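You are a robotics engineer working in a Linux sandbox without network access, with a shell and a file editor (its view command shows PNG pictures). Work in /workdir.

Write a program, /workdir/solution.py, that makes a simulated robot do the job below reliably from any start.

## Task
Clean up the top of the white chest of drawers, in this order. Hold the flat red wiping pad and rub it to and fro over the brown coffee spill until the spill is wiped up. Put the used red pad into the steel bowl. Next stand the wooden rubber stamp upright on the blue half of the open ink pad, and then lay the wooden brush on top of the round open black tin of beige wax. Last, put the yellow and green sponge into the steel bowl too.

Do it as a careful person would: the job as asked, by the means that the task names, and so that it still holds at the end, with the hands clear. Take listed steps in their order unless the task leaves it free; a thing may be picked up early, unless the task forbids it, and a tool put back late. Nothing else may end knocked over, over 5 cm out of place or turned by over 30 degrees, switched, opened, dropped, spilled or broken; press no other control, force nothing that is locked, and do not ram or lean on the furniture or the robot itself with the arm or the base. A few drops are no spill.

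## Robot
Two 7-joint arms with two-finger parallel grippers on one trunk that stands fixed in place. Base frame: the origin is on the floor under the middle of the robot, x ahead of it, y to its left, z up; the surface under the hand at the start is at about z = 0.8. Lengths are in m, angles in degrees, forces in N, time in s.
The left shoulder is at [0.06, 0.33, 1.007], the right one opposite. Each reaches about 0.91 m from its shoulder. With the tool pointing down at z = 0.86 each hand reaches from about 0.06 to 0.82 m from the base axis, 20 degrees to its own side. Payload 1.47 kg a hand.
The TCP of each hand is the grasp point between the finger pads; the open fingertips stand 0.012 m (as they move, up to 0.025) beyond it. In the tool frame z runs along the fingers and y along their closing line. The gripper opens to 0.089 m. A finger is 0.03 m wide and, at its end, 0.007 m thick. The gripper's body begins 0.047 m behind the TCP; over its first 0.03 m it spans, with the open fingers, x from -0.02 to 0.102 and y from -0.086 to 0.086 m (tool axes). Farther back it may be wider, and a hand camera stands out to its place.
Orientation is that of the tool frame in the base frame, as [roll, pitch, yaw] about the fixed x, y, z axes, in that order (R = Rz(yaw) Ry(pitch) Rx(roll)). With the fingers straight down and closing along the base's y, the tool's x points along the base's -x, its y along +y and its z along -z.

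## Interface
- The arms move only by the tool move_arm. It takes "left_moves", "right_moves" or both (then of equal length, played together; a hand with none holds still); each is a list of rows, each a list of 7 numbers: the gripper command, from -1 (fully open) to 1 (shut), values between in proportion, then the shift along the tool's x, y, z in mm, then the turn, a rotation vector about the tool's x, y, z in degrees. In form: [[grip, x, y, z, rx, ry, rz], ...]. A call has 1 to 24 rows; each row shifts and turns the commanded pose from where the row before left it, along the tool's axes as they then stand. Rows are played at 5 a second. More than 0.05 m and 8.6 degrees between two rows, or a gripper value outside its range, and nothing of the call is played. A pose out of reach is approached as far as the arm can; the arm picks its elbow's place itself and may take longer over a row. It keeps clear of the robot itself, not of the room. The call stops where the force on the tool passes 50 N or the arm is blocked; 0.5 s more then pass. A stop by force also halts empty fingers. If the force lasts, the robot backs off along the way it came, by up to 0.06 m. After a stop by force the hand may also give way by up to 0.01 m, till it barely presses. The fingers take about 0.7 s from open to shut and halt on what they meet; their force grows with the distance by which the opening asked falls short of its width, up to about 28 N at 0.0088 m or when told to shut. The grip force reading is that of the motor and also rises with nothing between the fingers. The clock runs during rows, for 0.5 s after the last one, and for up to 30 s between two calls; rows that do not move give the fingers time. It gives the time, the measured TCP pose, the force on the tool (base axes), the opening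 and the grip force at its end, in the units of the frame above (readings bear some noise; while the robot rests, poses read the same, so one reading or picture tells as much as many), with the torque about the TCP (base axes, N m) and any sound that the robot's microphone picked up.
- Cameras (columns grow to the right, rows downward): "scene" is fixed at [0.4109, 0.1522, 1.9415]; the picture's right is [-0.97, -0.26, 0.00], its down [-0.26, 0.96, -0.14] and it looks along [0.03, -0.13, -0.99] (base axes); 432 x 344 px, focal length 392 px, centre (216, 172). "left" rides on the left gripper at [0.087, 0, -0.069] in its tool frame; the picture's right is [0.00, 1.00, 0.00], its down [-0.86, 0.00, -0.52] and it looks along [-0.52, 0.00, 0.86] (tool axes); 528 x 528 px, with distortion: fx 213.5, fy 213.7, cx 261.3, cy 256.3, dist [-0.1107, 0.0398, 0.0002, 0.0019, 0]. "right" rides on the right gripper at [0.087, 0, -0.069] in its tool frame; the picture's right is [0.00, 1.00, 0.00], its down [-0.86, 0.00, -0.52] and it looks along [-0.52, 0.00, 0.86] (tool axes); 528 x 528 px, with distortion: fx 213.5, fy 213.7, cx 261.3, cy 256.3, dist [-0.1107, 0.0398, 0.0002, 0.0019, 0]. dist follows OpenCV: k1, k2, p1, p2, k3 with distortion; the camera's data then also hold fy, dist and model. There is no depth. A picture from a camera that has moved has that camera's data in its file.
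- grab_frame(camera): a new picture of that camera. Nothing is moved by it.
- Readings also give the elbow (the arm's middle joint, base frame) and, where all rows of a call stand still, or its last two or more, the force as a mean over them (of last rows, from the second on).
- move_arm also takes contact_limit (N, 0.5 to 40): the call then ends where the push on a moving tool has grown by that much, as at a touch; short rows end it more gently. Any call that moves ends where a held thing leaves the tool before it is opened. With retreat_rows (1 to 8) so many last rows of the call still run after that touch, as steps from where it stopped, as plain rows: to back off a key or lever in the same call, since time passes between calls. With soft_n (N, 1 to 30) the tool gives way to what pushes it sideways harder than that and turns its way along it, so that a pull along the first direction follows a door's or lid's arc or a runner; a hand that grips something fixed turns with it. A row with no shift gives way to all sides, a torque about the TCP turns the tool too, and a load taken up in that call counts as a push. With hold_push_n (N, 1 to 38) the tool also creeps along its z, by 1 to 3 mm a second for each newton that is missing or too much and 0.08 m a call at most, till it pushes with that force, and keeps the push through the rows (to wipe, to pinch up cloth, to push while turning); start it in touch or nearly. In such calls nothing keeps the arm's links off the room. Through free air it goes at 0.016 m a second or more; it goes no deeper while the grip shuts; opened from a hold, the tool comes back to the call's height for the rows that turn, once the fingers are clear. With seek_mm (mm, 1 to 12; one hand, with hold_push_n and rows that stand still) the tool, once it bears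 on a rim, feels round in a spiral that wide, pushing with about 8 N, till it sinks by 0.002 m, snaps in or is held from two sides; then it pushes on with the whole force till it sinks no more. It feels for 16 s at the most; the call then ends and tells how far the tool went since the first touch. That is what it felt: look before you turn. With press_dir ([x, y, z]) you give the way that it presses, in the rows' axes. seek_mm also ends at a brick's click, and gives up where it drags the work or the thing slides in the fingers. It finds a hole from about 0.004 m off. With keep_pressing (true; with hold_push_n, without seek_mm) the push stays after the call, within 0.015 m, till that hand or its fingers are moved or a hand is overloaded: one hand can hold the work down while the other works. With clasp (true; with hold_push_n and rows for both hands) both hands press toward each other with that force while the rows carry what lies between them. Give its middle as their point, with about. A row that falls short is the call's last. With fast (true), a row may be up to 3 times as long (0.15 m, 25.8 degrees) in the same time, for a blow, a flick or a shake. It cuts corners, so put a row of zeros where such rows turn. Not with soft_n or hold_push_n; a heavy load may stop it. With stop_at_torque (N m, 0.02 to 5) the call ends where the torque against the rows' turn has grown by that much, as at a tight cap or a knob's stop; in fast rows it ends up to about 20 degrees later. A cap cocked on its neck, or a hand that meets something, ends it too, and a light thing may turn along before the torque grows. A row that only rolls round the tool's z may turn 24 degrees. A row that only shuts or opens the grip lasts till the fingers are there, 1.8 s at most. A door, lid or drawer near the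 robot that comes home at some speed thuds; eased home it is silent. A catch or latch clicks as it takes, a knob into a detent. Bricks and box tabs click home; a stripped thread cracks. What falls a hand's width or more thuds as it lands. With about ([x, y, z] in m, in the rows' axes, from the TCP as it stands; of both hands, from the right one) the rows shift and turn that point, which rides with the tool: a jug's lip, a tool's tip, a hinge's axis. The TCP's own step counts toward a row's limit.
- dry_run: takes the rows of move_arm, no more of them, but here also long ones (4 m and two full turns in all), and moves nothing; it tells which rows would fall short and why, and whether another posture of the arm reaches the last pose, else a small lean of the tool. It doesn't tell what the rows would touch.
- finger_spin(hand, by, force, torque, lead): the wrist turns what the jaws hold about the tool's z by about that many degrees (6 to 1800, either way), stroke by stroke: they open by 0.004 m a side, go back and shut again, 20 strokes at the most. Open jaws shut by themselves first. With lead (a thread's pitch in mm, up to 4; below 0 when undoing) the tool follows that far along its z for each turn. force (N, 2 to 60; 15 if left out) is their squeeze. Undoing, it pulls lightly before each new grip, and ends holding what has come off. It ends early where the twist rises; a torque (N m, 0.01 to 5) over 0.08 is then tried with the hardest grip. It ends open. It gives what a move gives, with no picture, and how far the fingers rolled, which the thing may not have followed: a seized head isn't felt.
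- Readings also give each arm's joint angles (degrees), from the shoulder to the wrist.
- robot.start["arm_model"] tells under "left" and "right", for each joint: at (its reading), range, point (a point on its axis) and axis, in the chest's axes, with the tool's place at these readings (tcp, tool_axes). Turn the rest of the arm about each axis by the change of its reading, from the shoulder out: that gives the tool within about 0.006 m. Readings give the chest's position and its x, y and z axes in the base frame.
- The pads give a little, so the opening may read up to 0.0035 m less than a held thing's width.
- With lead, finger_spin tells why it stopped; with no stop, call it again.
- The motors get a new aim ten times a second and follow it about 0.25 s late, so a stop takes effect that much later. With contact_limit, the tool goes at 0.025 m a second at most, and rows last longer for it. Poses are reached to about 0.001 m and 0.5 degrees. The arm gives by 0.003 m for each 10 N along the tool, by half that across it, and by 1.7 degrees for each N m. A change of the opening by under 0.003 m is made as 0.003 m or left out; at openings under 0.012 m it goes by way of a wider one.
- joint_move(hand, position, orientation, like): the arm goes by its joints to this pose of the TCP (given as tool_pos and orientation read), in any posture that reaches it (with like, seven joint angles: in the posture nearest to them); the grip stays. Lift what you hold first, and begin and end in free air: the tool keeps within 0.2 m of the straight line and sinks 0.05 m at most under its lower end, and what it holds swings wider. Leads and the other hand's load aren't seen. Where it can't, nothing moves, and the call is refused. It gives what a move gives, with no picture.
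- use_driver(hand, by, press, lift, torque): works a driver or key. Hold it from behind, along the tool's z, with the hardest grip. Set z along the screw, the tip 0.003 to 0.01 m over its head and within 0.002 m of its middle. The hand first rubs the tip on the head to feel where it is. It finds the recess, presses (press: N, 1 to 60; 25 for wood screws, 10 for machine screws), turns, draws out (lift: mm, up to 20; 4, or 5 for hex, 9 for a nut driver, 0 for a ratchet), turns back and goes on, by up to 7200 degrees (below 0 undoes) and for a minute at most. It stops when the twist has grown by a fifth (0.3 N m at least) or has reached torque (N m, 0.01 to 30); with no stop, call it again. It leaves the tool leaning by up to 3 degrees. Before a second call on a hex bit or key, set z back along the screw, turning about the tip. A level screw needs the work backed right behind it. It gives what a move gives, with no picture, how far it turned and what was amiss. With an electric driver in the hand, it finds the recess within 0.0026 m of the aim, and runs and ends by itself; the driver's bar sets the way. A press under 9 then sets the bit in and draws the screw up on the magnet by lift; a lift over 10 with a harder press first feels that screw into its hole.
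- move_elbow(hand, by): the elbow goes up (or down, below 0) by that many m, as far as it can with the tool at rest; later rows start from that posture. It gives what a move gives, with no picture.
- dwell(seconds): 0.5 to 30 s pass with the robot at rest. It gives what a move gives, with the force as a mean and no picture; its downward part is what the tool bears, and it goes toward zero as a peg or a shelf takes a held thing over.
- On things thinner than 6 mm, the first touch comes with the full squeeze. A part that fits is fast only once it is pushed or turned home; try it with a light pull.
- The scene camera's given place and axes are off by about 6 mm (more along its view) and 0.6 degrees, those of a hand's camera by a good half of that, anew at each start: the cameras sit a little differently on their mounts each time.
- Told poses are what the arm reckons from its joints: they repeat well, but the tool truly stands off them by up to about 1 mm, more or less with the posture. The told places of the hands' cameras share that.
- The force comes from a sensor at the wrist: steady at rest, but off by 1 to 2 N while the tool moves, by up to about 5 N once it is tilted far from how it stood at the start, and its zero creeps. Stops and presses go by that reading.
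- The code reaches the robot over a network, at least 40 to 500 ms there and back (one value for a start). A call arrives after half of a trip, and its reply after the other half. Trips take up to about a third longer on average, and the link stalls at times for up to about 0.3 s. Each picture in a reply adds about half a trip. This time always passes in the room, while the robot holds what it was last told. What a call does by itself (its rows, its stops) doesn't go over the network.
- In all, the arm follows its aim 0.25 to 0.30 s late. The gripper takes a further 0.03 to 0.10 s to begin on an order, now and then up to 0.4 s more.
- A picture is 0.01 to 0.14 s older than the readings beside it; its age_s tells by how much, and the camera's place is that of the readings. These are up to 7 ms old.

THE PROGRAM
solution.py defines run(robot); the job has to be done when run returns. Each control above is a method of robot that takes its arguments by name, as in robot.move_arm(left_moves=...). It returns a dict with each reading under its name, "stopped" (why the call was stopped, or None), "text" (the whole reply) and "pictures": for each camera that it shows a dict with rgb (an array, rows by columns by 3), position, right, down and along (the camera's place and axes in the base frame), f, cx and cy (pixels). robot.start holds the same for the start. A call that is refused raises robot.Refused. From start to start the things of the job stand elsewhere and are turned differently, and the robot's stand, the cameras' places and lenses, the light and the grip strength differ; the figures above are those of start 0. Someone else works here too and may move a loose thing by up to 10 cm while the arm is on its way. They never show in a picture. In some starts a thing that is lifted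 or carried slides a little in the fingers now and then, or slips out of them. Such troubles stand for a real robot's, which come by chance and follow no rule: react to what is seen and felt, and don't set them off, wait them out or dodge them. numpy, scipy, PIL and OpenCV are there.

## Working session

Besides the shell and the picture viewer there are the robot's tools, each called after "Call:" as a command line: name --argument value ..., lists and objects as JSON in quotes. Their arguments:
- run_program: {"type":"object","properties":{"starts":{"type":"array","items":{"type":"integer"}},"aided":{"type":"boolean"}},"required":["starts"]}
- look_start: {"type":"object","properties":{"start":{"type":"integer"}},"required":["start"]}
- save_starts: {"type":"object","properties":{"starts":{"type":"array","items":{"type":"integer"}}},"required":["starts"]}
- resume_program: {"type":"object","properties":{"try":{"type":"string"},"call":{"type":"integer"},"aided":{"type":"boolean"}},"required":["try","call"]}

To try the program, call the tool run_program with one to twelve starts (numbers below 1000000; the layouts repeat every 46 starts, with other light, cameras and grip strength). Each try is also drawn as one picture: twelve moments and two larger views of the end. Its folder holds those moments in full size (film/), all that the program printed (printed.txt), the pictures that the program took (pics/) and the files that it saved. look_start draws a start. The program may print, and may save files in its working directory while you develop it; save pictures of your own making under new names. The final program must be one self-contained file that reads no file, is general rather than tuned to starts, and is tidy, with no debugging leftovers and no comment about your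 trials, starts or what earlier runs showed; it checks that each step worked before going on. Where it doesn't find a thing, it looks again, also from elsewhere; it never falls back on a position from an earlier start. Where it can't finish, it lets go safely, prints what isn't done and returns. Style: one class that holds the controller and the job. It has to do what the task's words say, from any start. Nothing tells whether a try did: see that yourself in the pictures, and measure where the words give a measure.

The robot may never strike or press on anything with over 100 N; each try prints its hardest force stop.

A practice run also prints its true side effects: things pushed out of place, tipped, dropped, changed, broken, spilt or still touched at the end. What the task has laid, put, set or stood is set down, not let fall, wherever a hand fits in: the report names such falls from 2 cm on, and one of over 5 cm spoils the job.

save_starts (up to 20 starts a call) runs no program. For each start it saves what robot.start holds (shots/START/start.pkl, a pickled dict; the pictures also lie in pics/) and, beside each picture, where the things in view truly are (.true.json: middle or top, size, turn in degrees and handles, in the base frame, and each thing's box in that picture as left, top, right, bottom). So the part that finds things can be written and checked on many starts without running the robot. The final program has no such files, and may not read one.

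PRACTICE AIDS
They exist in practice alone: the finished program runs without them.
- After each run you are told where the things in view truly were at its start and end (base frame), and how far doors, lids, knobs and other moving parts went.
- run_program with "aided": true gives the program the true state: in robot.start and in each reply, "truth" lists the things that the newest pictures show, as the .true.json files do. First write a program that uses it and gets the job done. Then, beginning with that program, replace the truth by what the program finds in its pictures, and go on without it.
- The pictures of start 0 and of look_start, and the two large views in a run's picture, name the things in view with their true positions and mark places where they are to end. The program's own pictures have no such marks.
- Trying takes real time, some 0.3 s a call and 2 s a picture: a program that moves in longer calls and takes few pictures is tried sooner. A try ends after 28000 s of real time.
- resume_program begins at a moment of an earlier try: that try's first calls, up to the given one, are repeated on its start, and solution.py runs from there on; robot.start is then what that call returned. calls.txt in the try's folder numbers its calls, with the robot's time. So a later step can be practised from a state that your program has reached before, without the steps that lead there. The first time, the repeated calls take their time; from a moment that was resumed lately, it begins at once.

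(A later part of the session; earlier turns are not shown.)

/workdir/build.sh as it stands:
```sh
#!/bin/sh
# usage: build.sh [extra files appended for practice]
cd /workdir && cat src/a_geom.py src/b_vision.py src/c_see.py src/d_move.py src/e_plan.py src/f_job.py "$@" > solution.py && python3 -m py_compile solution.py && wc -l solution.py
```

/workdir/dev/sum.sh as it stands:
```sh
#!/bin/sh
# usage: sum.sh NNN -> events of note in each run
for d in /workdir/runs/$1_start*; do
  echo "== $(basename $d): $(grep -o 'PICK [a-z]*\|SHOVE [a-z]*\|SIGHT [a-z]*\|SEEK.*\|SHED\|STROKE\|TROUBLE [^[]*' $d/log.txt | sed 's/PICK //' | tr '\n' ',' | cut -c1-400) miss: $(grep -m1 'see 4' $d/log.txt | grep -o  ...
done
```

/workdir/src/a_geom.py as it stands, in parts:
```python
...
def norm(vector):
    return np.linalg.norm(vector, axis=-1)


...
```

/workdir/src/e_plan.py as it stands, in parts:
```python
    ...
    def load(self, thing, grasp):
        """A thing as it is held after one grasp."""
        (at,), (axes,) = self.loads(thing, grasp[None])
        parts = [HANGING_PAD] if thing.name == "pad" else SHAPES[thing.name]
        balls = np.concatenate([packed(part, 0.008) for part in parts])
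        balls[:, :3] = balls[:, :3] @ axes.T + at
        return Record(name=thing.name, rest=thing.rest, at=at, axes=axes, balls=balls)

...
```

Call:
resume_program --try "029_start35" --call 42 --aided true

```text
start 35: the program ran to its end; ended at 197 s after 66 calls; force stops 0; side effects: none; picture: runs/032_start35/film.png
truly, at the start (base frame, m): scouring pad middle [0.416, -0.141, 0.805], turned 21.0 degrees; steel bowl middle [0.722, -0.264, 0.848], turned -146.0 degrees; rubber stamp middle [0.624, 0.027, 0.839], turned 180.0 degrees; ink pad middle [0.596, 0.188, 0.807], turned -101.0 degrees; pale wax brush middle [0.65, -0.04, 0.818], turned -90.0 degrees; open tin of shoe wax middle [0.756, 0.14, 0.809], turned 66.0 degrees; sponge middle [0.404, 0.129, 0.816]; proofer spray trigger middle [0.43, -0.351, 0.98], turned to -0.0 degrees (shut 0.0, open 20.0); job card middle [0.43, 0.3, 0.801], turned -85.0 degrees; proofer spray middle [0.43, -0.382, 0.912], turned -90.0 degrees; ink pad lid middle [0.667, 0.174, 0.802], turned to 180.0 degrees (shut 0.0, open 180.0)
truly, at the end (base frame, m): scouring pad middle [0.731, -0.265, 0.823]; steel bowl middle [0.725, -0.265, 0.848], turned -146.0 degrees; rubber stamp middle [0.6, 0.187, 0.853], turned -100.0 degrees; ink pad middle [0.596, 0.188, 0.807], turned -101.0 degrees; pale wax brush middle [0.759, 0.149, 0.836], turned -110.0 degrees; open tin of shoe wax middle [0.756, 0.14, 0.809], turned 66.0 degrees; sponge middle [0.721, -0.274, 0.839], turned 41.0 degrees; proofer spray middle [0.43, -0.382, 0.912], turned -90.0 degrees; job card middle [0.43, 0.3, 0.801], turned -85.0 degrees; measuring jug middle [0.635, 0.44, 0.872], turned 0.0 degrees; navy shoelace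 middle [0.473, 0.477, 0.802]; dial middle [0.71, 0.3, 0.848], turned to 0.0 degrees (shut 0.0, open 355.0)
truly, parts that move: proofer spray trigger turns from 0 (shut) to 20 (open) degrees: -0 at the start, -0 to -0 on the way, -0 at the end; ink pad lid turns from 0 (shut) to 180 (open) degrees: 180 at the start, 180 to 180 on the way, 180 at the end; top right supply chest drawer slides from 0 (shut) to 393 (open) mm: 0 at the start, 0 to 0 on the way, 0 at the end; dial turns from 0 (shut) to 355 (open) degrees: 0 at the start, 0 to 0 on the way, 0 at the end; top left supply chest drawer slides from 0 (shut) to 393 (open) mm: 0 at the start, 0 to 0 on the way, 0 at the end; hot tap turns from 0 (shut) to 85 (open) degrees: 0 at the start, 0 to 0 on the way, 0 at the end
All done.
```

```bash
cd /workdir; cut -c1-200 runs/032_start35/log.txt | head -20
```

```text
[0 0s] top 0.341 -0.451 spill (np.int64(4), array([ 0.1 , -0.76]))
[0 0s] SURVEY
[0 0s] BACKOFF no clear way for the right hand [ 0.753 -0.281  0.955 75.     0.     0.   ]
[1 86s]    now [ 0.728 -0.307  0.956 75.     0.1    0.   ] [  2.9  44.   -1.8  55.4   1.3  80.6 -73.5]
[4 90s]   see 2 sta = e2 a-2 | bru = e1 a0 | spo = e1 | ink = e1 a0 | tin = e4 cpu0.1
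[4 90s]   done: ['pad'] pad z 0.846
[4 90s] PICK stamp left [  0.624   0.025   0.858 285.      0.      0.   ] -> [ 0.595  0.187  0.872  5.75   0.    -0.   ]
[7 98s]   see 2 bow = e7 | sta q0.94 e5 a-1 | bru q0.92 e3 a0 | spo = e1 | ink = e1 a0 | tin = e4 cpu0.2
[9 103s]    . left 9 {'contact_limit': 2.5} [0.625 0.031 0.859] F [-0.1  0.1  0.1] gap 0.0638 0.0 
[10 105s]    . left 1 {} [0.625 0.031 0.859] F [-0.1  0.1  1.7] gap 0.0308 26.3 
[14 110s]   see 2 bow = e7 | bru = e3 a0 | spo = e1 | ink = e1 a0 | tin = e4 cpu0.2
[15 112s]    . left 1 {} [0.596 0.187 0.907] F [ 0.   0.2 -0.7] gap 0.0308 25.7 
[15 112s] LOWER stamp [ 0.595  0.187  0.872  5.     0.    -0.   ]
[16 114s]    . left 9 {'contact_limit': 2.5} [0.596 0.186 0.873] F [-0.1  0.3  0.5] gap 0.0308 25.4  the row's line, as far along as the tool got
[17 116s]    . left 1 {} [0.596 0.186 0.873] F [-0.1  0.3 -0.1] gap 0.0562 0.0 
[20 118s]   see 2 bow = e7 | sta q0.94 e4 a3 | bru = e3 a0 | spo = e1 | ink = e1 a0 | tin q0.97 e3 cpu0.2
[20 118s] SURVEY
[22 123s]    . joint_move left 
[24 123s]   see 2 sta = e4 a3 | bru = e3 a0 | spo = e1 | ink = e1 a0 | tin q0.93 e3 cpu0.1
[24 123s]   done: ['pad', 'stamp'] pad z 0.846
```

```bash
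cd /workdir; ./build.sh dev/trace.py; cat > dev/moved.py <<'EOF'
import pickle,glob,sys,numpy as np
from types import SimpleNamespace
for d in sorted(sum([glob.glob('/workdir/runs/%s*'%a) for a in sys.argv[1:]],[])):
    try: S=pickle.load(open(d+'/shots.pkl','rb'))
    except Exception: continue
    last={}; out=[]
    for sh in S:
        for n,t in sh[5].items():
            if n in('steel bowl','scouring pad','ink pad','open tin of shoe wax','sponge','rubber stamp','pale wax brush'):
                c=np.array(t['centre'])
                if n in last and 0.02<np.linalg.norm((c-last[n])[:2])<0.13 and abs(c[2]-last[n][2])<0.002 and c[2]<0.85 and not any(sh[3].values()) or n in last and n in('steel bowl','ink pad','open tin of shoe wax') and np.linalg.norm((c-last[n])[:2])>0.02: out.append(f'{n}@{sh[0]} {np.linalg.norm((c-last[n])[:2]):.2f}')
                last[n]=c
    if out: print(d.split('/')[-1],out)
EOF
python3 dev/moved.py 02 03
```

```text
1722 solution.py
020_start12 ['ink pad@16 0.02']
020_start18 ['pale wax brush@80 0.06']
023_start23 ['pale wax brush@75 0.03']
023_start45 ['ink pad@17 0.02', 'ink pad@29 0.02', 'ink pad@40 0.02', 'ink pad@91 0.07']
025_start23 ['pale wax brush@80 0.08']
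025_start31 ['scouring pad@16 0.03', 'scouring pad@27 0.04']
025_start8 ['pale wax brush@77 0.08']
026_start13 ['rubber stamp@67 0.06', 'rubber stamp@79 0.12']
028_start22 ['scouring pad@18 0.09']
029_start32 ['scouring pad@21 0.06']
029_start39 ['rubber stamp@55 0.08']
```

Call:
run_program --starts '[81,40,41,43,44,92,93,94,50,51,56,58]' --aided true

```text
start 81: the program ran to its end; ended at 172 s after 104 calls; force stops 0; side effects: none; picture: runs/033_start81/film.png
truly, at the start (base frame, m): scouring pad middle [0.416, -0.141, 0.805], turned 21.0 degrees; steel bowl middle [0.722, -0.264, 0.848], turned -146.0 degrees; rubber stamp middle [0.624, 0.027, 0.839], turned 180.0 degrees; ink pad middle [0.596, 0.188, 0.807], turned -101.0 degrees; pale wax brush middle [0.65, -0.04, 0.818], turned -90.0 degrees; open tin of shoe wax middle [0.756, 0.14, 0.809], turned 66.0 degrees; sponge middle [0.404, 0.129, 0.816]; proofer spray trigger middle [0.43, -0.351, 0.98], turned to -0.0 degrees (shut 0.0, open 20.0); job card middle [0.43, 0.3, 0.801], turned -85.0 degrees; proofer spray middle [0.43, -0.382, 0.912], turned -90.0 degrees; cream cleaner middle [0.676, -0.136, 1.513], turned -91.0 degrees; ink pad lid middle [0.667, 0.174, 0.802], turned to 180.0 degrees (shut 0.0, open 180.0)
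truly, at the end (base frame, m): scouring pad middle [0.729, -0.261, 0.825]; steel bowl middle [0.722, -0.264, 0.848], turned -146.0 degrees; rubber stamp middle [0.592, 0.179, 0.853], turned -100.0 degrees; ink pad middle [0.596, 0.188, 0.807], turned -101.0 degrees; pale wax brush middle [0.755, 0.143, 0.836], turned -110.0 degrees; open tin of shoe wax middle [0.756, 0.14, 0.809], turned 66.0 degrees; sponge middle [0.717, -0.261, 0.842], turned 48.0 degrees; proofer spray trigger middle [0.43, -0.351, 0.98], turned to -0.0 degrees (shut 0.0, open 20.0); proofer spray middle [0.43, -0.382, 0.912], turned -90.0 degrees; job card middle [0.43, 0.3, 0.801], turned -85.0 degrees; measuring jug middle [0.635, 0.44, 0.872], turned 0.0 degrees; navy shoelace middle [0.473, 0.477, 0.802]; dial middle [0.71, 0.3, 0.848], turned to 0.0 degrees (shut 0.0, open 355.0)
truly, parts that move: proofer spray trigger turns from 0 (shut) to 20 (open) degrees: -0 at the start, -0 to -0 on the way, -0 at the end; ink pad lid turns from 0 (shut) to 180 (open) degrees: 180 at the start, 180 to 180 on the way, 180 at the end; dial turns from 0 (shut) to 355 (open) degrees: 0 at the start, 0 to 0 on the way, 0 at the end; hot tap turns from 0 (shut) to 85 (open) degrees: 0 at the start, 0 to 0 on the way, 0 at the end
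All done.

start 40: the program ran to its end; ended at 190 s after 105 calls; force stops 0; side effects: none; picture: runs/033_start40/film.png
truly, at the start (base frame, m): scouring pad middle [0.356, -0.231, 0.805], turned -76.0 degrees; steel bowl middle [0.563, -0.276, 0.848], turned 92.0 degrees; rubber stamp middle [0.328, -0.013, 0.839], turned 160.0 degrees; ink pad middle [0.702, 0.033, 0.807], turned 106.0 degrees; pale wax brush middle [0.553, -0.05, 0.818], turned -174.0 degrees; open tin of shoe wax middle [0.719, 0.185, 0.809], turned -98.0 degrees; sponge middle [0.534, 0.301, 0.816]; proofer spray trigger middle [0.38, -0.351, 0.98], turned to -0.0 degrees (shut 0.0, open 20.0); proofer spray middle [0.38, -0.382, 0.912], turned -90.0 degrees; job card middle [0.38, 0.3, 0.801], turned -85.0 degrees; ink pad lid middle [0.631, 0.013, 0.802], turned to 180.0 degrees (shut 0.0, open 180.0)
truly, at the end (base frame, m): scouring pad middle [0.566, -0.27, 0.825]; steel bowl middle [0.563, -0.276, 0.848], turned 92.0 degrees; rubber stamp middle [0.7, 0.036, 0.853], turned 105.0 degrees; ink pad middle [0.702, 0.033, 0.807], turned 106.0 degrees; pale wax brush middle [0.717, 0.184, 0.836], turned -151.0 degrees; open tin of shoe wax middle [0.719, 0.185, 0.809], turned -98.0 degrees; sponge middle [0.562, -0.287, 0.84], turned 37.0 degrees; proofer spray middle [0.38, -0.382, 0.912], turned -90.0 degrees; measuring jug middle [0.585, 0.44, 0.872], turned 0.0 degrees; job card middle [0.38, 0.3, 0.801], turned -85.0 degrees; navy shoelace middle [0.423, 0.477, 0.802]; dial middle [0.66, 0.3, 0.848], turned to 0.0 degrees (shut 0.0, open 355.0); kitchen timer middle [0.66, 0.3, 0.817], turned -90.0 degrees
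truly, parts that move: proofer spray trigger turns from 0 (shut) to 20 (open) degrees: -0 at the start, -0 to -0 on the way, -0 at the end; ink pad lid turns from 0 (shut) to 180 (open) degrees: 180 at the start, 180 to 180 on the way, 180 at the end; dial turns from 0 (shut) to 355 (open) degrees: 0 at the start, 0 to 0 on the way, 0 at the end; top right supply chest drawer slides from 0 (shut) to 393 (open) mm: 0 at the start, 0 to 0 on the way, 0 at the end
All done.

start 41: the program ran to its end; ended at 199 s after 111 calls; force stops 0; side effects: none; picture: runs/033_start41/film.png
truly, at the start (base frame, m): scouring pad middle [0.346, -0.139, 0.805], turned 1.0 degrees; steel bowl middle [0.635, -0.229, 0.848], turned -147.0 degrees; rubber stamp middle [0.355, 0.052, 0.839], turned 173.0 degrees; ink pad middle [0.582, 0.141, 0.807], turned -96.0 degrees; pale wax brush middle [0.605, -0.011, 0.818], turned 127.0 degrees; open tin of shoe wax middle [0.751, 0.085, 0.809], turned 94.0 degrees; sponge middle [0.419, 0.177, 0.816]; proofer spray trigger middle [0.38, -0.351, 0.98], turned to -0.0 degrees (shut 0.0, open 20.0); proofer spray middle [0.38, -0.382, 0.912], turned -90.0 degrees; job card middle [0.38, 0.3, 0.801], turned -85.0 degrees
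truly, at the end (base frame, m): scouring pad middle [0.638, -0.238, 0.822]; steel bowl middle [0.635, -0.229, 0.848], turned -147.0 degrees; rubber stamp middle [0.581, 0.136, 0.853], turned -95.0 degrees; ink pad middle [0.582, 0.141, 0.807], turned -96.0 degrees; pale wax brush middle [0.74, 0.085, 0.836], turned 160.0 degrees; open tin of shoe wax middle [0.752, 0.086, 0.809], turned 94.0 degrees; sponge middle [0.636, -0.223, 0.836], turned 152.0 degrees; proofer spray trigger middle [0.38, -0.351, 0.98], turned to -0.0 degrees (shut 0.0, open 20.0); proofer spray middle [0.38, -0.382, 0.912], turned -90.0 degrees; measuring jug middle [0.585, 0.44, 0.872], turned 0.0 degrees; job card middle [0.38, 0.3, 0.801], turned -85.0 degrees; navy shoelace middle [0.423, 0.477, 0.802]; dial middle [0.66, 0.3, 0.848], turned to 0.0 degrees (shut 0.0, open 355.0); kitchen timer middle [0.66, 0.3, 0.817], turned -90.0 degrees
truly, parts that move: proofer spray trigger turns from 0 (shut) to 20 (open) degrees: -0 at the start, -0 to -0 on the way, -0 at the end; dial turns from 0 (shut) to 355 (open) degrees: 0 at the start, 0 to 0 on the way, 0 at the end; top right supply chest drawer slides from 0 (shut) to 393 (open) mm: 0 at the start, 0 to 0 on the way, 0 at the end; ink pad lid turns from 0 (shut) to 180 (open) degrees: 180 at the start, 180 to 180 on the way, 180 at the end; second right supply chest drawer slides from 0 (shut) to 393 (open) mm: 0 at the start, 0 to 0 on the way, 0 at the end; top left supply chest drawer slides from 0 (shut) to 393 (open) mm: 0 at the start, 0 to 0 on the way, 0 at the end; second left supply chest drawer slides from 0 (shut) to 393 (open) mm: 0 at the start, 0 to 0 on the way, 0 at the end
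Trouble: the grip missed the pad
All done.

start 43: the program ran to its end; ended at 177 s after 104 calls; force stops 0; side effects: none; picture: runs/033_start43/film.png
truly, at the start (base frame, m): scouring pad middle [0.426, -0.103, 0.805], turned -56.0 degrees; steel bowl middle [0.733, -0.258, 0.848], turned 116.0 degrees; rubber stamp middle [0.654, 0.272, 0.839], turned -8.0 degrees; ink pad middle [0.481, 0.164, 0.807], turned -6.0 degrees; pale wax brush middle [0.628, -0.027, 0.818], turned -61.0 degrees; open tin of shoe wax middle [0.778, 0.05, 0.809], turned -177.0 degrees; sponge middle [0.625, 0.169, 0.816]; proofer spray trigger middle [0.43, -0.301, 0.98], turned to -0.0 degrees (shut 0.0, open 20.0); ink pad lid middle [0.488, 0.237, 0.802], turned to 180.0 degrees (shut 0.0, open 180.0); proofer spray middle [0.43, -0.332, 0.912], turned -90.0 degrees; job card middle [0.43, 0.35, 0.801], turned -85.0 degrees; cream cleaner middle [0.676, -0.086, 1.513], turned -91.0 degrees
truly, at the end (base frame, m): scouring pad middle [0.728, -0.237, 0.832]; steel bowl middle [0.736, -0.26, 0.848], turned 116.0 degrees; rubber stamp middle [0.478, 0.17, 0.853], turned -7.0 degrees; ink pad middle [0.481, 0.164, 0.807], turned -6.0 degrees; pale wax brush middle [0.779, 0.053, 0.836], turned -150.0 degrees; open tin of shoe wax middle [0.779, 0.049, 0.809], turned -177.0 degrees; sponge middle [0.731, -0.268, 0.836], turned -148.0 degrees; proofer spray trigger middle [0.43, -0.301, 0.98], turned to -0.0 degrees (shut 0.0, open 20.0); proofer spray middle [0.43, -0.332, 0.912], turned -90.0 degrees; job card middle [0.43, 0.35, 0.801], turned -85.0 degrees; ink pad lid middle [0.488, 0.237, 0.802], turned to 180.0 degrees (shut 0.0, open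 180.0); measuring jug middle [0.635, 0.49, 0.872], turned 0.0 degrees; navy shoelace middle [0.472, 0.527, 0.802]; dial middle [0.71, 0.35, 0.848], turned to 0.0 degrees (shut 0.0, open 355.0); washing-up liquid middle [0.679, -0.399, 1.522], turned -90.0 degrees
truly, parts that move: proofer spray trigger turns from 0 (shut) to 20 (open) degrees: -0 at the start, -0 to -0 on the way, -0 at the end; ink pad lid turns from 0 (shut) to 180 (open) degrees: 180 at the start, 180 to 180 on the way, 180 at the end; dial turns from 0 (shut) to 355 (open) degrees: 0 at the start, 0 to 0 on the way, 0 at the end; top right supply chest drawer slides from 0 (shut) to 393 (open) mm: 0 at the start, 0 to 0 on the way, 0 at the end
All done.

start 44: the program ran to its end; ended at 198 s after 123 calls; force stops 0; side effects: none; picture: runs/033_start44/film.png
truly, at the start (base frame, m): scouring pad middle [0.454, -0.189, 0.805], turned -84.0 degrees; steel bowl middle [0.694, -0.218, 0.848], turned -162.0 degrees; rubber stamp middle [0.375, 0.022, 0.839], turned -112.0 degrees; ink pad middle [0.593, 0.169, 0.807], turned -29.0 degrees; pale wax brush middle [0.627, 0.041, 0.818], turned 48.0 degrees; open tin of shoe wax middle [0.787, 0.034, 0.809], turned -45.0 degrees; sponge middle [0.533, 0.319, 0.816]; proofer spray trigger middle [0.43, -0.301, 0.98], turned to -0.0 degrees (shut 0.0, open 20.0); job card middle [0.43, 0.35, 0.801], turned -85.0 degrees; proofer spray middle [0.43, -0.332, 0.912], turned -90.0 degrees; ink pad lid middle [0.629, 0.232, 0.802], turned to 180.0 degrees (shut 0.0, open 180.0)
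truly, at the end (base frame, m): scouring pad middle [0.69, -0.207, 0.825]; steel bowl middle [0.694, -0.218, 0.848], turned -162.0 degrees; rubber stamp middle [0.594, 0.171, 0.853], turned -29.0 degrees; ink pad middle [0.593, 0.169, 0.807], turned -29.0 degrees; pale wax brush middle [0.78, 0.035, 0.836], turned 30.0 degrees; open tin of shoe wax middle [0.787, 0.034, 0.809], turned -45.0 degrees; sponge middle [0.698, -0.222, 0.838], turned -32.0 degrees; proofer spray trigger middle [0.43, -0.301, 0.98], turned to -0.0 degrees (shut 0.0, open 20.0); proofer spray middle [0.43, -0.332, 0.912], turned -90.0 degrees; job card middle [0.43, 0.35, 0.801], turned -85.0 degrees; measuring jug middle [0.635, 0.49, 0.872], turned 0.0 degrees; navy shoelace middle [0.473, 0.527, 0.802]; ink pad lid middle [0.629, 0.232, 0.802], turned to 180.0 degrees (shut 0.0, open 180.0); dial middle [0.71, 0.35, 0.848], turned to 0.0 degrees (shut 0.0, open 355.0)
truly, parts that move: proofer spray trigger turns from 0 (shut) to 20 (open) degrees: -0 at the start, -0 to -0 on the way, -0 at the end; ink pad lid turns from 0 (shut) to 180 (open) degrees: 180 at the start, 180 to 180 on the way, 180 at the end; dial turns from 0 (shut) to 355 (open) degrees: 0 at the start, 0 to 0 on the way, 0 at the end; top right supply chest drawer slides from 0 (shut) to 393 (open) mm: 0 at the start, 0 to 0 on the way, 0 at the end
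All done.

start 92: the program ran to its end; ended at 263 s after 131 calls; force stops 0; side effects: scouring pad was let fall 3 cm into its place; picture: runs/033_start92/film.png
truly, at the start (base frame, m): scouring pad middle [0.431, -0.134, 0.805], turned 123.0 degrees; steel bowl middle [0.693, -0.281, 0.848], turned 95.0 degrees; rubber stamp middle [0.434, 0.168, 0.839], turned 62.0 degrees; ink pad middle [0.603, 0.147, 0.807], turned -173.0 degrees; pale wax brush middle [0.613, -0.071, 0.818], turned 113.0 degrees; open tin of shoe wax middle [0.789, 0.064, 0.809], turned 11.0 degrees; sponge middle [0.604, 0.326, 0.816]; proofer spray trigger middle [0.43, -0.301, 0.98], turned to -0.0 degrees (shut 0.0, open 20.0); job card middle [0.43, 0.35, 0.801], turned -85.0 degrees; proofer spray middle [0.43, -0.332, 0.912], turned -90.0 degrees; ink pad lid middle [0.611, 0.074, 0.802], turned to 180.0 degrees (shut 0.0, open 180.0); cream cleaner middle [0.676, -0.086, 1.513], turned -91.0 degrees
truly, at the end (base frame, m): scouring pad middle [0.693, -0.27, 0.821]; steel bowl middle [0.693, -0.281, 0.848], turned 95.0 degrees; rubber stamp middle [0.602, 0.151, 0.853], turned 9.0 degrees; ink pad middle [0.603, 0.147, 0.807], turned -173.0 degrees; pale wax brush middle [0.788, 0.072, 0.836], turned 30.0 degrees; open tin of shoe wax middle [0.789, 0.064, 0.809], turned 11.0 degrees; sponge middle [0.699, -0.279, 0.837], turned -33.0 degrees; proofer spray trigger middle [0.43, -0.301, 0.98], turned to -0.0 degrees (shut 0.0, open 20.0); proofer spray middle [0.43, -0.332, 0.912], turned -90.0 degrees; job card middle [0.43, 0.35, 0.801], turned -85.0 degrees; measuring jug middle [0.635, 0.49, 0.872], turned 0.0 degrees; navy shoelace middle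 [0.473, 0.527, 0.802]; dial middle [0.71, 0.35, 0.848], turned to 0.0 degrees (shut 0.0, open 355.0)
truly, parts that move: proofer spray trigger turns from 0 (shut) to 20 (open) degrees: -0 at the start, -0 to -0 on the way, -0 at the end; ink pad lid turns from 0 (shut) to 180 (open) degrees: 180 at the start, 180 to 180 on the way, 180 at the end; dial turns from 0 (shut) to 355 (open) degrees: 0 at the start, 0 to 0 on the way, 0 at the end; top right supply chest drawer slides from 0 (shut) to 393 (open) mm: 0 at the start, 0 to 0 on the way, 0 at the end; top left supply chest drawer slides from 0 (shut) to 393 (open) mm: 0 at the start, 0 to 0 on the way, 0 at the end; hot tap turns from 0 (shut) to 85 (open) degrees: 0 at the start, 0 to 0 on the way, 0 at the end
All done.

start 93: the program ran to its end; ended at 170 s after 106 calls; force stops 0; side effects: none; picture: runs/033_start93/film.png
truly, at the start (base frame, m): scouring pad middle [0.434, -0.205, 0.805], turned 105.0 degrees; steel bowl middle [0.724, -0.263, 0.848], turned 136.0 degrees; rubber stamp middle [0.411, 0.009, 0.839], turned 163.0 degrees; ink pad middle [0.614, 0.12, 0.807], turned -90.0 degrees; pale wax brush middle [0.647, 0.008, 0.818], turned -116.0 degrees; open tin of shoe wax middle [0.794, 0.113, 0.809], turned 138.0 degrees; sponge middle [0.58, 0.26, 0.816]; proofer spray trigger middle [0.43, -0.351, 0.98], turned to -0.0 degrees (shut 0.0, open 20.0); proofer spray middle [0.43, -0.382, 0.912], turned -90.0 degrees; job card middle [0.43, 0.3, 0.801], turned -85.0 degrees
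truly, at the end (base frame, m): scouring pad middle [0.721, -0.254, 0.824]; steel bowl middle [0.724, -0.263, 0.848], turned 136.0 degrees; rubber stamp middle [0.608, 0.117, 0.853], turned -90.0 degrees; ink pad middle [0.614, 0.12, 0.807], turned -90.0 degrees; pale wax brush middle [0.782, 0.12, 0.836], turned -150.0 degrees; open tin of shoe wax middle [0.794, 0.113, 0.809], turned 138.0 degrees; sponge middle [0.729, -0.27, 0.838], turned 76.0 degrees; proofer spray trigger middle [0.43, -0.351, 0.98], turned to -0.0 degrees (shut 0.0, open 20.0); proofer spray middle [0.43, -0.382, 0.912], turned -90.0 degrees; job card middle [0.43, 0.3, 0.801], turned -85.0 degrees; measuring jug middle [0.635, 0.44, 0.872], turned 0.0 degrees; navy shoelace middle [0.473, 0.477, 0.802]; dial middle [0.71, 0.3, 0.848], turned to 0.0 degrees (shut 0.0, open 355.0)
truly, parts that move: proofer spray trigger turns from 0 (shut) to 20 (open) degrees: -0 at the start, -0 to -0 on the way, -0 at the end; dial turns from 0 (shut) to 355 (open) degrees: 0 at the start, 0 to 0 on the way, 0 at the end; ink pad lid turns from 0 (shut) to 180 (open) degrees: 180 at the start, 180 to 180 on the way, 180 at the end
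All done.

start 94: the program ran to its end; ended at 171 s after 101 calls; force stops 0; side effects: none; picture: runs/033_start94/film.png
truly, at the start (base frame, m): scouring pad middle [0.377, -0.204, 0.805], turned 36.0 degrees; steel bowl middle [0.674, -0.276, 0.848], turned -99.0 degrees; rubber stamp middle [0.338, 0.06, 0.839], turned 163.0 degrees; ink pad middle [0.643, 0.202, 0.807], turned 175.0 degrees; pale wax brush middle [0.564, -0.004, 0.818], turned -18.0 degrees; open tin of shoe wax middle [0.749, 0.011, 0.809], turned 73.0 degrees; sponge middle [0.508, 0.31, 0.816]; proofer spray trigger middle [0.38, -0.351, 0.98], turned to -0.0 degrees (shut 0.0, open 20.0); proofer spray middle [0.38, -0.382, 0.912], turned -90.0 degrees; job card middle [0.38, 0.3, 0.801], turned -85.0 degrees
truly, at the end (base frame, m): scouring pad middle [0.687, -0.317, 0.836]; steel bowl middle [0.674, -0.275, 0.848], turned -99.0 degrees; rubber stamp middle [0.639, 0.202, 0.853], turned -179.0 degrees; ink pad middle [0.643, 0.202, 0.807], turned 175.0 degrees; pale wax brush middle [0.731, 0.011, 0.836], turned -30.0 degrees; open tin of shoe wax middle [0.749, 0.011, 0.809], turned 73.0 degrees; sponge middle [0.675, -0.269, 0.829], turned -134.0 degrees; proofer spray trigger middle [0.38, -0.351, 0.98], turned to -0.0 degrees (shut 0.0, open 20.0); proofer spray middle [0.38, -0.382, 0.912], turned -90.0 degrees; measuring jug middle [0.585, 0.44, 0.872], turned 0.0 degrees; job card middle [0.38, 0.3, 0.801], turned -85.0 degrees; navy shoelace middle [0.423, 0.477, 0.802]; dial middle [0.66, 0.3, 0.848], turned to 0.0 degrees (shut 0.0, open 355.0); kitchen timer middle [0.66, 0.3, 0.817], turned -90.0 degrees
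truly, parts that move: proofer spray trigger turns from 0 (shut) to 20 (open) degrees: -0 at the start, -0 to -0 on the way, -0 at the end; dial turns from 0 (shut) to 355 (open) degrees: 0 at the start, 0 to 0 on the way, 0 at the end; top right supply chest drawer slides from 0 (shut) to 393 (open) mm: 0 at the start, 0 to 0 on the way, 0 at the end; ink pad lid turns from 0 (shut) to 180 (open) degrees: 180 at the start, 180 to 180 on the way, 180 at the end; second right supply chest drawer slides from 0 (shut) to 393 (open) mm: 0 at the start, 0 to 0 on the way, 0 at the end; hot tap turns from 0 (shut) to 85 (open) degrees: 0 at the start, 0 to 0 on the way, 0 at the end
All done.

start 50: the program ran to its end; ended at 206 s after 126 calls; force stops 0; side effects: none; picture: runs/033_start50/film.png
truly, at the start (base frame, m): scouring pad middle [0.339, -0.01, 0.805], turned -82.0 degrees; steel bowl middle [0.666, -0.317, 0.848], turned -128.0 degrees; rubber stamp middle [0.481, 0.121, 0.839], turned 36.0 degrees; ink pad middle [0.484, 0.238, 0.807], turned -46.0 degrees; pale wax brush middle [0.59, -0.016, 0.818], turned 157.0 degrees; open tin of shoe wax middle [0.717, 0.073, 0.809], turned 106.0 degrees; sponge middle [0.673, 0.211, 0.816]; proofer spray trigger middle [0.38, -0.351, 0.98], turned to -0.0 degrees (shut 0.0, open 20.0); proofer spray middle [0.38, -0.382, 0.912], turned -90.0 degrees; job card middle [0.38, 0.3, 0.801], turned -85.0 degrees; cream cleaner middle [0.626, -0.136, 1.513], turned -91.0 degrees; ink pad lid middle [0.537, 0.289, 0.802], turned to 180.0 degrees (shut 0.0, open 180.0)
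truly, at the end (base frame, m): scouring pad middle [0.685, -0.332, 0.826]; steel bowl middle [0.675, -0.327, 0.848], turned -127.0 degrees; rubber stamp middle [0.484, 0.237, 0.853], turned 129.0 degrees; ink pad middle [0.484, 0.238, 0.807], turned -46.0 degrees; pale wax brush middle [0.722, 0.071, 0.836], turned -150.0 degrees; open tin of shoe wax middle [0.717, 0.072, 0.809], turned 106.0 degrees; sponge middle [0.661, -0.322, 0.837], turned -32.0 degrees; proofer spray middle [0.38, -0.382, 0.912], turned -90.0 degrees; measuring jug middle [0.585, 0.44, 0.872], turned 0.0 degrees; job card middle [0.38, 0.3, 0.801], turned -85.0 degrees; ink pad lid middle [0.537, 0.289, 0.802], turned to 180.0 degrees (shut 0.0, open 180.0); navy shoelace middle [0.423, 0.477, 0.802]; dial middle [0.66, 0.3, 0.848], turned to 0.0 degrees (shut 0.0, open 355.0); kitchen timer middle [0.66, 0.3, 0.817], turned -90.0 degrees
truly, parts that move: proofer spray trigger turns from 0 (shut) to 20 (open) degrees: -0 at the start, -0 to -0 on the way, -0 at the end; ink pad lid turns from 0 (shut) to 180 (open) degrees: 180 at the start, 180 to 180 on the way, 180 at the end; dial turns from 0 (shut) to 355 (open) degrees: 0 at the start, 0 to 0 on the way, 0 at the end; top right supply chest drawer slides from 0 (shut) to 393 (open) mm: 0 at the start, 0 to 0 on the way, 0 at the end; hot tap turns from 0 (shut) to 85 (open) degrees: 0 at the start, 0 to 0 on the way, 0 at the end
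All done.

start 51: the program ran to its end; ended at 235 s after 126 calls; force stops 0; side effects: none; picture: runs/033_start51/film.png
truly, at the start (base frame, m): scouring pad middle [0.449, -0.247, 0.805], turned 111.0 degrees; steel bowl middle [0.709, -0.36, 0.848], turned -155.0 degrees; rubber stamp middle [0.364, 0.2, 0.839], turned -89.0 degrees; ink pad middle [0.787, 0.142, 0.807], turned 174.0 degrees; pale wax brush middle [0.65, -0.119, 0.818], turned 48.0 degrees; open tin of shoe wax middle [0.783, -0.005, 0.809], turned -106.0 degrees; sponge middle [0.569, 0.24, 0.816]; proofer spray trigger middle [0.43, -0.401, 0.98], turned to -0.0 degrees (shut 0.0, open 20.0); proofer spray middle [0.43, -0.432, 0.912], turned -90.0 degrees; cream cleaner middle [0.676, -0.186, 1.513], turned -91.0 degrees; job card middle [0.43, 0.25, 0.801], turned -85.0 degrees
truly, at the end (base frame, m): scouring pad middle [0.704, -0.352, 0.823]; steel bowl middle [0.709, -0.36, 0.848], turned -155.0 degrees; rubber stamp middle [0.785, 0.146, 0.853], turned -3.0 degrees; ink pad middle [0.787, 0.142, 0.807], turned 174.0 degrees; pale wax brush middle [0.782, -0.005, 0.836], turned 39.0 degrees; open tin of shoe wax middle [0.783, -0.005, 0.809], turned -106.0 degrees; sponge middle [0.707, -0.365, 0.839], turned 147.0 degrees; proofer spray middle [0.43, -0.432, 0.912], turned -90.0 degrees; job card middle [0.43, 0.25, 0.801], turned -85.0 degrees; measuring jug middle [0.635, 0.39, 0.872], turned 0.0 degrees; navy shoelace middle [0.473, 0.427, 0.802]; dial middle [0.71, 0.25, 0.848], turned to 0.0 degrees (shut 0.0, open 355.0)
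truly, parts that move: proofer spray trigger turns from 0 (shut) to 20 (open) degrees: -0 at the start, -0 to -0 on the way, -0 at the end; dial turns from 0 (shut) to 355 (open) degrees: 0 at the start, 0 to 0 on the way, 0 at the end; top right supply chest drawer slides from 0 (shut) to 393 (open) mm: 0 at the start, 0 to 0 on the way, 0 at the end; second right supply chest drawer slides from 0 (shut) to 393 (open) mm: 0 at the start, 0 to 0 on the way, 0 at the end; ink pad lid turns from 0 (shut) to 180 (open) degrees: 180 at the start, 180 to 180 on the way, 180 at the end; top left supply chest drawer slides from 0 (shut) to 393 (open) mm: 0 at the start, 0 to 0 on the way, 0 at the end; second left supply chest drawer slides from 0 (shut) to 393 (open) mm: 0 at the start, 0 to 0 on the way, 0 at the end; hot tap turns from 0 (shut) to 85 (open) degrees: 0 at the start, 0 to 0 on the way, 0 at the end
All done.

start 56: the program ran to its end; ended at 268 s after 149 calls; force stops 0; side effects: none; picture: runs/033_start56/film.png
truly, at the start (base frame, m): scouring pad middle [0.353, -0.181, 0.805], turned -96.0 degrees; steel bowl middle [0.592, -0.358, 0.848], turned -68.0 degrees; rubber stamp middle [0.543, 0.166, 0.839], turned 154.0 degrees; ink pad middle [0.547, 0.068, 0.807], turned 163.0 degrees; pale wax brush middle [0.579, -0.131, 0.818], turned -125.0 degrees; open tin of shoe wax middle [0.731, -0.11, 0.809], turned 180.0 degrees; sponge middle [0.728, 0.12, 0.816]; proofer spray trigger middle [0.38, -0.401, 0.98], turned to -0.0 degrees (shut 0.0, open 20.0); proofer spray middle [0.38, -0.432, 0.912], turned -90.0 degrees; job card middle [0.38, 0.25, 0.801], turned -85.0 degrees; ink pad lid middle [0.525, -0.001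, 0.802], turned to 180.0 degrees (shut 0.0, open 180.0); cream cleaner middle [0.626, -0.186, 1.513], turned -91.0 degrees
truly, at the end (base frame, m): scouring pad middle [0.605, -0.366, 0.824]; steel bowl middle [0.599, -0.362, 0.848], turned -68.0 degrees; rubber stamp middle [0.551, 0.066, 0.853], turned 162.0 degrees; ink pad middle [0.549, 0.066, 0.807], turned 162.0 degrees; pale wax brush middle [0.733, -0.108, 0.836], turned -31.0 degrees; open tin of shoe wax middle [0.731, -0.11, 0.809], turned 180.0 degrees; sponge middle [0.6, -0.358, 0.837], turned -119.0 degrees; proofer spray trigger middle [0.38, -0.401, 0.98], turned to -0.0 degrees (shut 0.0, open 20.0); proofer spray middle [0.38, -0.432, 0.912], turned -90.0 degrees; measuring jug middle [0.585, 0.39, 0.872], turned 0.0 degrees; job card middle [0.38, 0.25, 0.801], turned -85.0 degrees; navy shoelace middle [0.422, 0.427, 0.802]; dial middle [0.66, 0.25, 0.848], turned to 0.0 degrees (shut 0.0, open 355.0); cream cleaner middle [0.626, -0.186, 1.513], turned -91.0 degrees; kitchen timer middle [0.66, 0.25, 0.817], turned -90.0 degrees
truly, parts that move: proofer spray trigger turns from 0 (shut) to 20 (open) degrees: -0 at the start, -0 to -0 on the way, -0 at the end; ink pad lid turns from 0 (shut) to 180 (open) degrees: 180 at the start, 180 to 180 on the way, 180 at the end; dial turns from 0 (shut) to 355 (open) degrees: 0 at the start, 0 to 0 on the way, 0 at the end; top right supply chest drawer slides from 0 (shut) to 393 (open) mm: 0 at the start, 0 to 0 on the way, 0 at the end; hot tap turns from 0 (shut) to 85 (open) degrees: 0 at the start, 0 to 0 on the way, 0 at the end
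All done.

start 58: the program ran to its end; ended at 231 s after 139 calls; force stops 0; side effects: none; picture: runs/033_start58/film.png
truly, at the start (base frame, m): scouring pad middle [0.361, -0.114, 0.805], turned 96.0 degrees; steel bowl middle [0.654, -0.305, 0.848], turned 75.0 degrees; rubber stamp middle [0.377, 0.18, 0.839], turned 24.0 degrees; ink pad middle [0.551, 0.168, 0.807], turned 177.0 degrees; pale wax brush middle [0.628, -0.017, 0.818], turned -89.0 degrees; open tin of shoe wax middle [0.669, 0.118, 0.809], turned 177.0 degrees; sponge middle [0.703, 0.24, 0.816]; proofer spray trigger middle [0.38, -0.301, 0.98], turned to -0.0 degrees (shut 0.0, open 20.0); proofer spray middle [0.38, -0.332, 0.912], turned -90.0 degrees; cream cleaner middle [0.626, -0.086, 1.513], turned -91.0 degrees; ink pad lid middle [0.547, 0.095, 0.802], turned to 180.0 degrees (shut 0.0, open 180.0); job card middle [0.38, 0.35, 0.801], turned -85.0 degrees
truly, at the end (base frame, m): scouring pad middle [0.655, -0.302, 0.821]; steel bowl middle [0.654, -0.307, 0.848], turned 75.0 degrees; rubber stamp middle [0.575, 0.176, 0.853], turned -3.0 degrees; ink pad middle [0.575, 0.175, 0.807], turned 177.0 degrees; pale wax brush middle [0.665, 0.12, 0.836], turned -90.0 degrees; open tin of shoe wax middle [0.669, 0.118, 0.809], turned 177.0 degrees; sponge middle [0.651, -0.306, 0.84], turned -150.0 degrees; proofer spray trigger middle [0.38, -0.301, 0.98], turned to -0.0 degrees (shut 0.0, open 20.0); proofer spray middle [0.38, -0.332, 0.912], turned -90.0 degrees; job card middle [0.38, 0.35, 0.801], turned -85.0 degrees; measuring jug middle [0.585, 0.49, 0.872], turned 0.0 degrees; dial middle [0.66, 0.35, 0.848], turned to 0.0 degrees (shut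 0.0, open 355.0); navy shoelace middle [0.423, 0.527, 0.802]; kitchen timer middle [0.66, 0.35, 0.817], turned -90.0 degrees
truly, parts that move: proofer spray trigger turns from 0 (shut) to 20 (open) degrees: -0 at the start, -0 to -0 on the way, -0 at the end; ink pad lid turns from 0 (shut) to 180 (open) degrees: 180 at the start, 180 to 180 on the way, 180 at the end; dial turns from 0 (shut) to 355 (open) degrees: 0 at the start, 0 to 0 on the way, 0 at the end; top right supply chest drawer slides from 0 (shut) to 393 (open) mm: 0 at the start, 0 to 0 on the way, 0 at the end; top left supply chest drawer slides from 0 (shut) to 393 (open) mm: 0 at the start, 0 to 0 on the way, 0 at the end; second right supply chest drawer slides from 0 (shut) to 393 (open) mm: 0 at the start, 0 to 0 on the way, 0 at the end; hot tap turns from 0 (shut) to 85 (open) degrees: 0 at the start, 0 to 0 on the way, 0 at the end
All done.
```

```bash
cd /workdir; dev/sum.sh 033 | cut -c1-200; python3 dev/moved.py 033; echo; sed -n '/STROKE/,/done: \[.pad/p' runs/033_start92/log.txt | cut -c1-190; echo; sed -n '/PICK brush/,/done: /p' runs/033_start94/log.txt | cut -c1-190
```

```text
== 033_start40: pad,STROKE,SHED,stamp,brush,sponge, miss:  padz  0.846
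== 033_start41: pad,TROUBLE the grip missed the pad ,pad,STROKE,SHED,stamp,brush,sponge, miss:  padz  0.846
== 033_start43: pad,STROKE,SHED,stamp,brush,sponge, miss:  padz  0.853
== 033_start44: pad,STROKE,SHED,stamp,brush,sponge,sponge, miss:  padz  0.845
== 033_start50: pad,STROKE,SHED,stamp,brush,sponge,sponge, miss:  padz  0.846
== 033_start51: pad,STROKE,SHED,stamp,brush,sponge,sponge, miss:  padz  0.846
== 033_start56: SHOVE ink,SHOVE ink,pad,STROKE,SHED,SHOVE ink,stamp,brush,SHOVE sponge,sponge, miss:  padz  0.847
== 033_start58: SHOVE ink,pad,STROKE,SHED,stamp,brush,sponge,sponge, miss:  padz  0.844
== 033_start81: pad,STROKE,SHED,stamp,brush,sponge, miss:  padz  0.841
== 033_start92: pad,STROKE,SHED,stamp,brush,sponge,sponge, miss:  padz  0.847
== 033_start93: pad,STROKE,SHED,stamp,brush,sponge, miss:  padz  0.845
== 033_start94: pad,STROKE,SHED,stamp,brush,sponge, miss:  padz  0.855
033_start41 ['scouring pad@18 0.07']
033_start56 ['ink pad@17 0.02', 'ink pad@28 0.02', 'ink pad@73 0.04', 'sponge@129 0.08']
033_start58 ['ink pad@17 0.02']

[14 30s] STROKE [ 0.493  0.104  0.83  -0.     0.    -0.   ] [0.493 0.029] covers 589 of 645
[17 39s]    . right 2 {'hold_push_n': 6} [0.492 0.104 0.835] F [0.3 0.5 1.4] gap 0.0061 22.5 
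[18 42s]    . right 9 {'hold_push_n': 6} [0.495 0.102 0.83 ] F [ 0.3 -2.5  5.1] gap 0.0064 23.0 
[19 45s]    . right 9 {'hold_push_n': 6} [0.494 0.104 0.83 ] F [ 0.  -2.9  6.4] gap 0.0064 22.7 
[20 47s]    . right 9 {'hold_push_n': 6} [0.492 0.104 0.83 ] F [-0.7 -2.6  6.2] gap 0.0061 22.3 
[22 51s]    . right 1 {} [0.493 0.104 0.932] F [0.  0.4 0. ] gap 0.0061 22.3 
[24 51s]   see 2 bow = e10! | sta = e3 a-4 | bru = e5 a-3 | spo = e8 | ink q0.99 e3 a0 | tin = e3 cpu0.3
[27 56s]   residue 0 known 1.0
[30 63s]   see 2 bow q0.44 e7 | sta = e3 a-4 | bru = e5 a-3 | spo = e8 | ink = e3 a0 | tin = e3 cpu0.2
[31 67s] LOWER pad [ 0.699 -0.291  0.858 15.     0.    -0.   ]
[32 73s]    . right 24 {'contact_limit': 4} [ 0.7   -0.29   0.858] F [0.3 1.2 1.5] gap 0.0061 22.5 
[32 73s] SHED
[33 74s]    . right 2 {'contact_limit': 3} [ 0.698 -0.285  0.859] F [0. 1. 1.] gap 0.0157 2.3 
[34 75s]    . right 2 {'contact_limit': 3} [ 0.696 -0.277  0.86 ] F [0.1 0.9 0.8] gap 0.0301 0.7 
[35 77s]    . right 2 {'contact_limit': 3} [ 0.695 -0.273  0.86 ] F [0.1 0.6 0.5] gap 0.044 0.0 
[36 78s]    . right 2 {'contact_limit': 3} [ 0.693 -0.266  0.862] F [0.2 0.4 0.4] gap 0.0589 0.0 
[37 79s]    . right 2 {'contact_limit': 3} [ 0.691 -0.26   0.862] F [0.  0.4 0.3] gap 0.0739 0.1 
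[38 81s]    . right 2 {'contact_limit': 3} [ 0.69  -0.254  0.864] F [0.1 0.6 0.4] gap 0.0888 0.1 
[40 85s]    . right 1 {} [ 0.689 -0.25   0.924] F [0.3 0.1 0.1] gap 0.0 22.6 
[40 85s] SURVEY
[43 89s]   see 2 bow q0.48 e11! cpu0.1
[43 89s]   see 2 sta = e3 a-4 | bru = e5 a-3 | spo = e8 | ink = e3 a0 | tin = e3 cpu0.1
[43 89s]   done: ['pad'] pad z 0.847

[63 109s] PICK brush right [ 0.56  -0.012  0.832 72.5   28.     0.   ] -> [ 0.723 -0.004  0.85  60.    28.    -0.   ]
[66 114s]   see 2 bow = e7 | sta = e1 a-2 | bru q0.94 e4 a-0 | spo = e3 | ink = e3 a5 | tin q0.97 e5 cpu0.3
[68 119s]    . right 10 {'contact_limit': 2.5} [ 0.559 -0.013  0.832] F [ 1.1 -0.3 -0.5] gap 0.064 0.0 
[69 120s]    . right 1 {} [ 0.56  -0.013  0.832] F [ 0.8 -0.1  0.5] gap 0.036 28.1 
[73 124s]   see 2 bow = e7 | sta = e1 a-2 | spo = e3 | ink = e3 a5 | tin = e5 cpu0.2
[74 126s]    . right 1 {} [ 0.722 -0.004  0.885] F [ 0.7 -0.4 -0.7] gap 0.036 27.9 
[74 126s] LOWER brush [ 0.726  0.003  0.85  60.    28.     0.   ]
[75 128s]    . right 9 {'contact_limit': 2.5} [0.726 0.002 0.85 ] F [ 0.9 -0.8  0.2] gap 0.036 28.1  the row's line, as far along as the tool got
[76 130s]    . right 1 {} [0.726 0.002 0.85 ] F [ 1.  -0.4 -0.6] gap 0.05 0.0 
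[79 131s]   see 2 bow = e7 | sta q0.96 e4 a-1 | bru q0.95 e6 a0 | spo = e3 | ink = e3 a5 | tin - cpu0.3
[79 131s] SURVEY
[82 136s]   see 2 sta q0.93 e3 a-2 | bru = e6 a0 | spo = e3 | ink = e3 a5 | tin - cpu0.1
[82 136s]   done: ['pad', 'stamp', 'brush'] pad z 0.855
```

View /workdir/runs/033_start92/film.png

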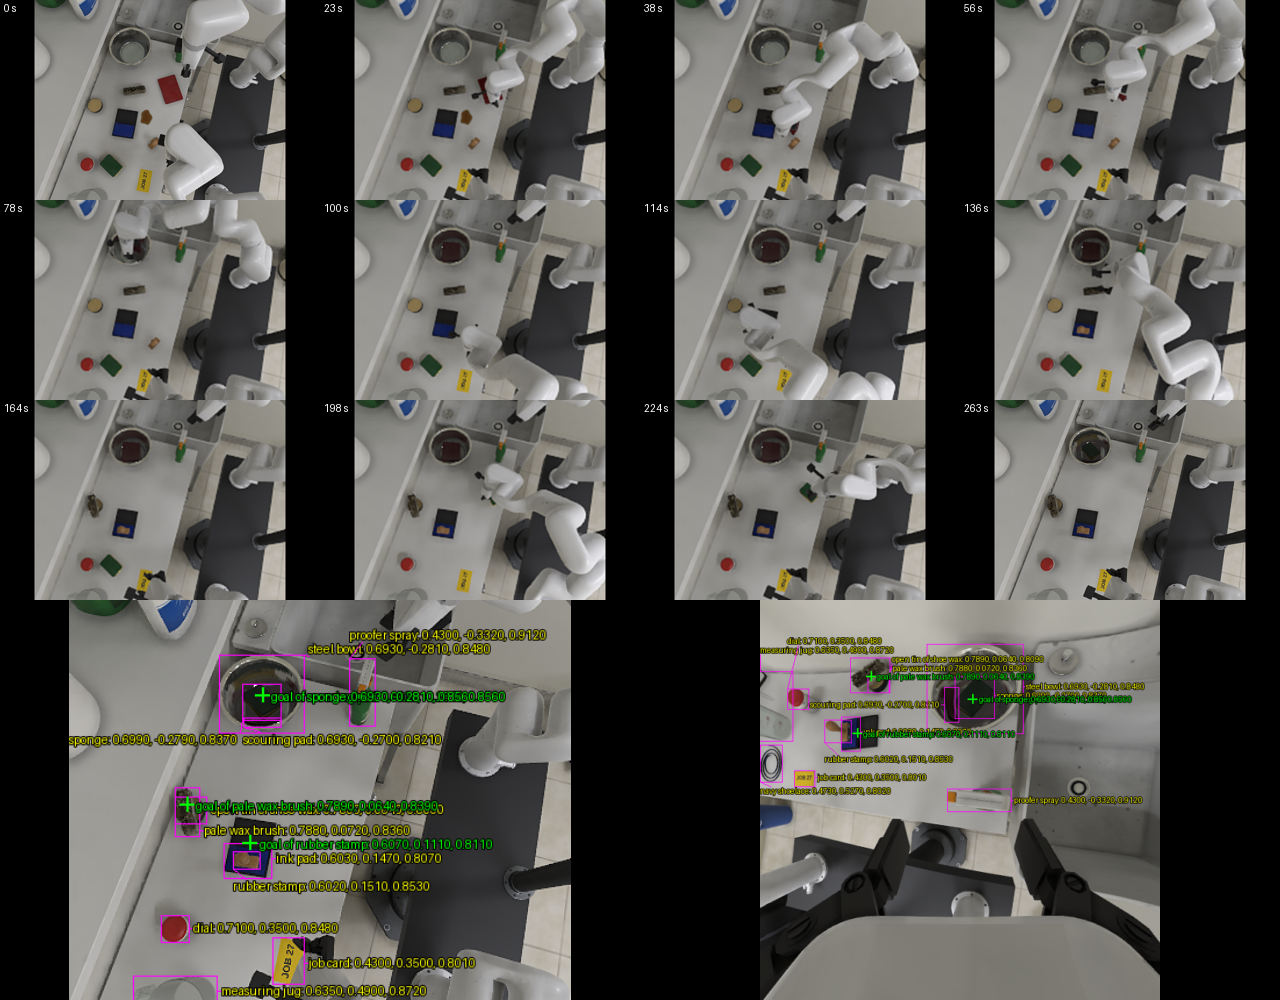

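```bash
cd /workdir; printf 'def run(robot):\n    robot.dwell(seconds=2)\n' > solution.py; sed -n '/PICK sponge right/,$p' runs/033_start92/log.txt | cut -c1-170
```

```text
[110 218s] PICK sponge right [  0.435  -0.112   0.832 331.     28.      0.   ] -> [ 0.71  -0.286  0.861  0.    13.     0.   ]
[112 227s]    . joint_move right 
[115 229s]   see 2 bow = e10! | sta = e7 a-3 | bru = e6 a0 | spo q0.99 e4 | ink = e3 a0 | tin - cpu0.2
[117 235s]    . right 10 {'contact_limit': 2.5} [ 0.431 -0.113  0.833] F [-0.9 -0.4  0.3] gap 0.0888 0.0 
[118 237s]    . right 1 {} [ 0.432 -0.111  0.837] F [-1.7 -0.1  5.9] gap 0.036 10.8 
[120 240s]    . right 1 {} [ 0.424 -0.107  0.867] F [-0.8 -0.3 -0.3] gap 0.0352 7.9 
[123 246s]   see 2 bow q0.44 e11! | sta = e7 a-3 | bru = e6 a0 | ink = e3 a0 | tin = e10! cpu0.2
[124 250s] LOWER sponge [  0.711  -0.284   0.861 -30.     13.      0.   ]
[125 253s]    . right 11 {'contact_limit': 2.5} [ 0.712 -0.284  0.859] F [-0.4  0.   1.7] gap 0.0355 8.0  the row's line, as far along as the tool got
[126 255s]    . right 1 {} [ 0.711 -0.284  0.859] F [-0.3 -0.1  0.1] gap 0.08 0.1 
[127 257s] SURVEY
[129 262s]    . joint_move right 
[131 262s]   see 2 bow q0.48 e12! cpu0.1
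[131 262s]   see 2 sta q0.88 e6 a-3 | bru = e6 a0 | ink = e3 a0 | tin - cpu0.1
[131 262s]   done: ['pad', 'stamp', 'brush', 'sponge'] pad z 0.821
[131 262s] END
```

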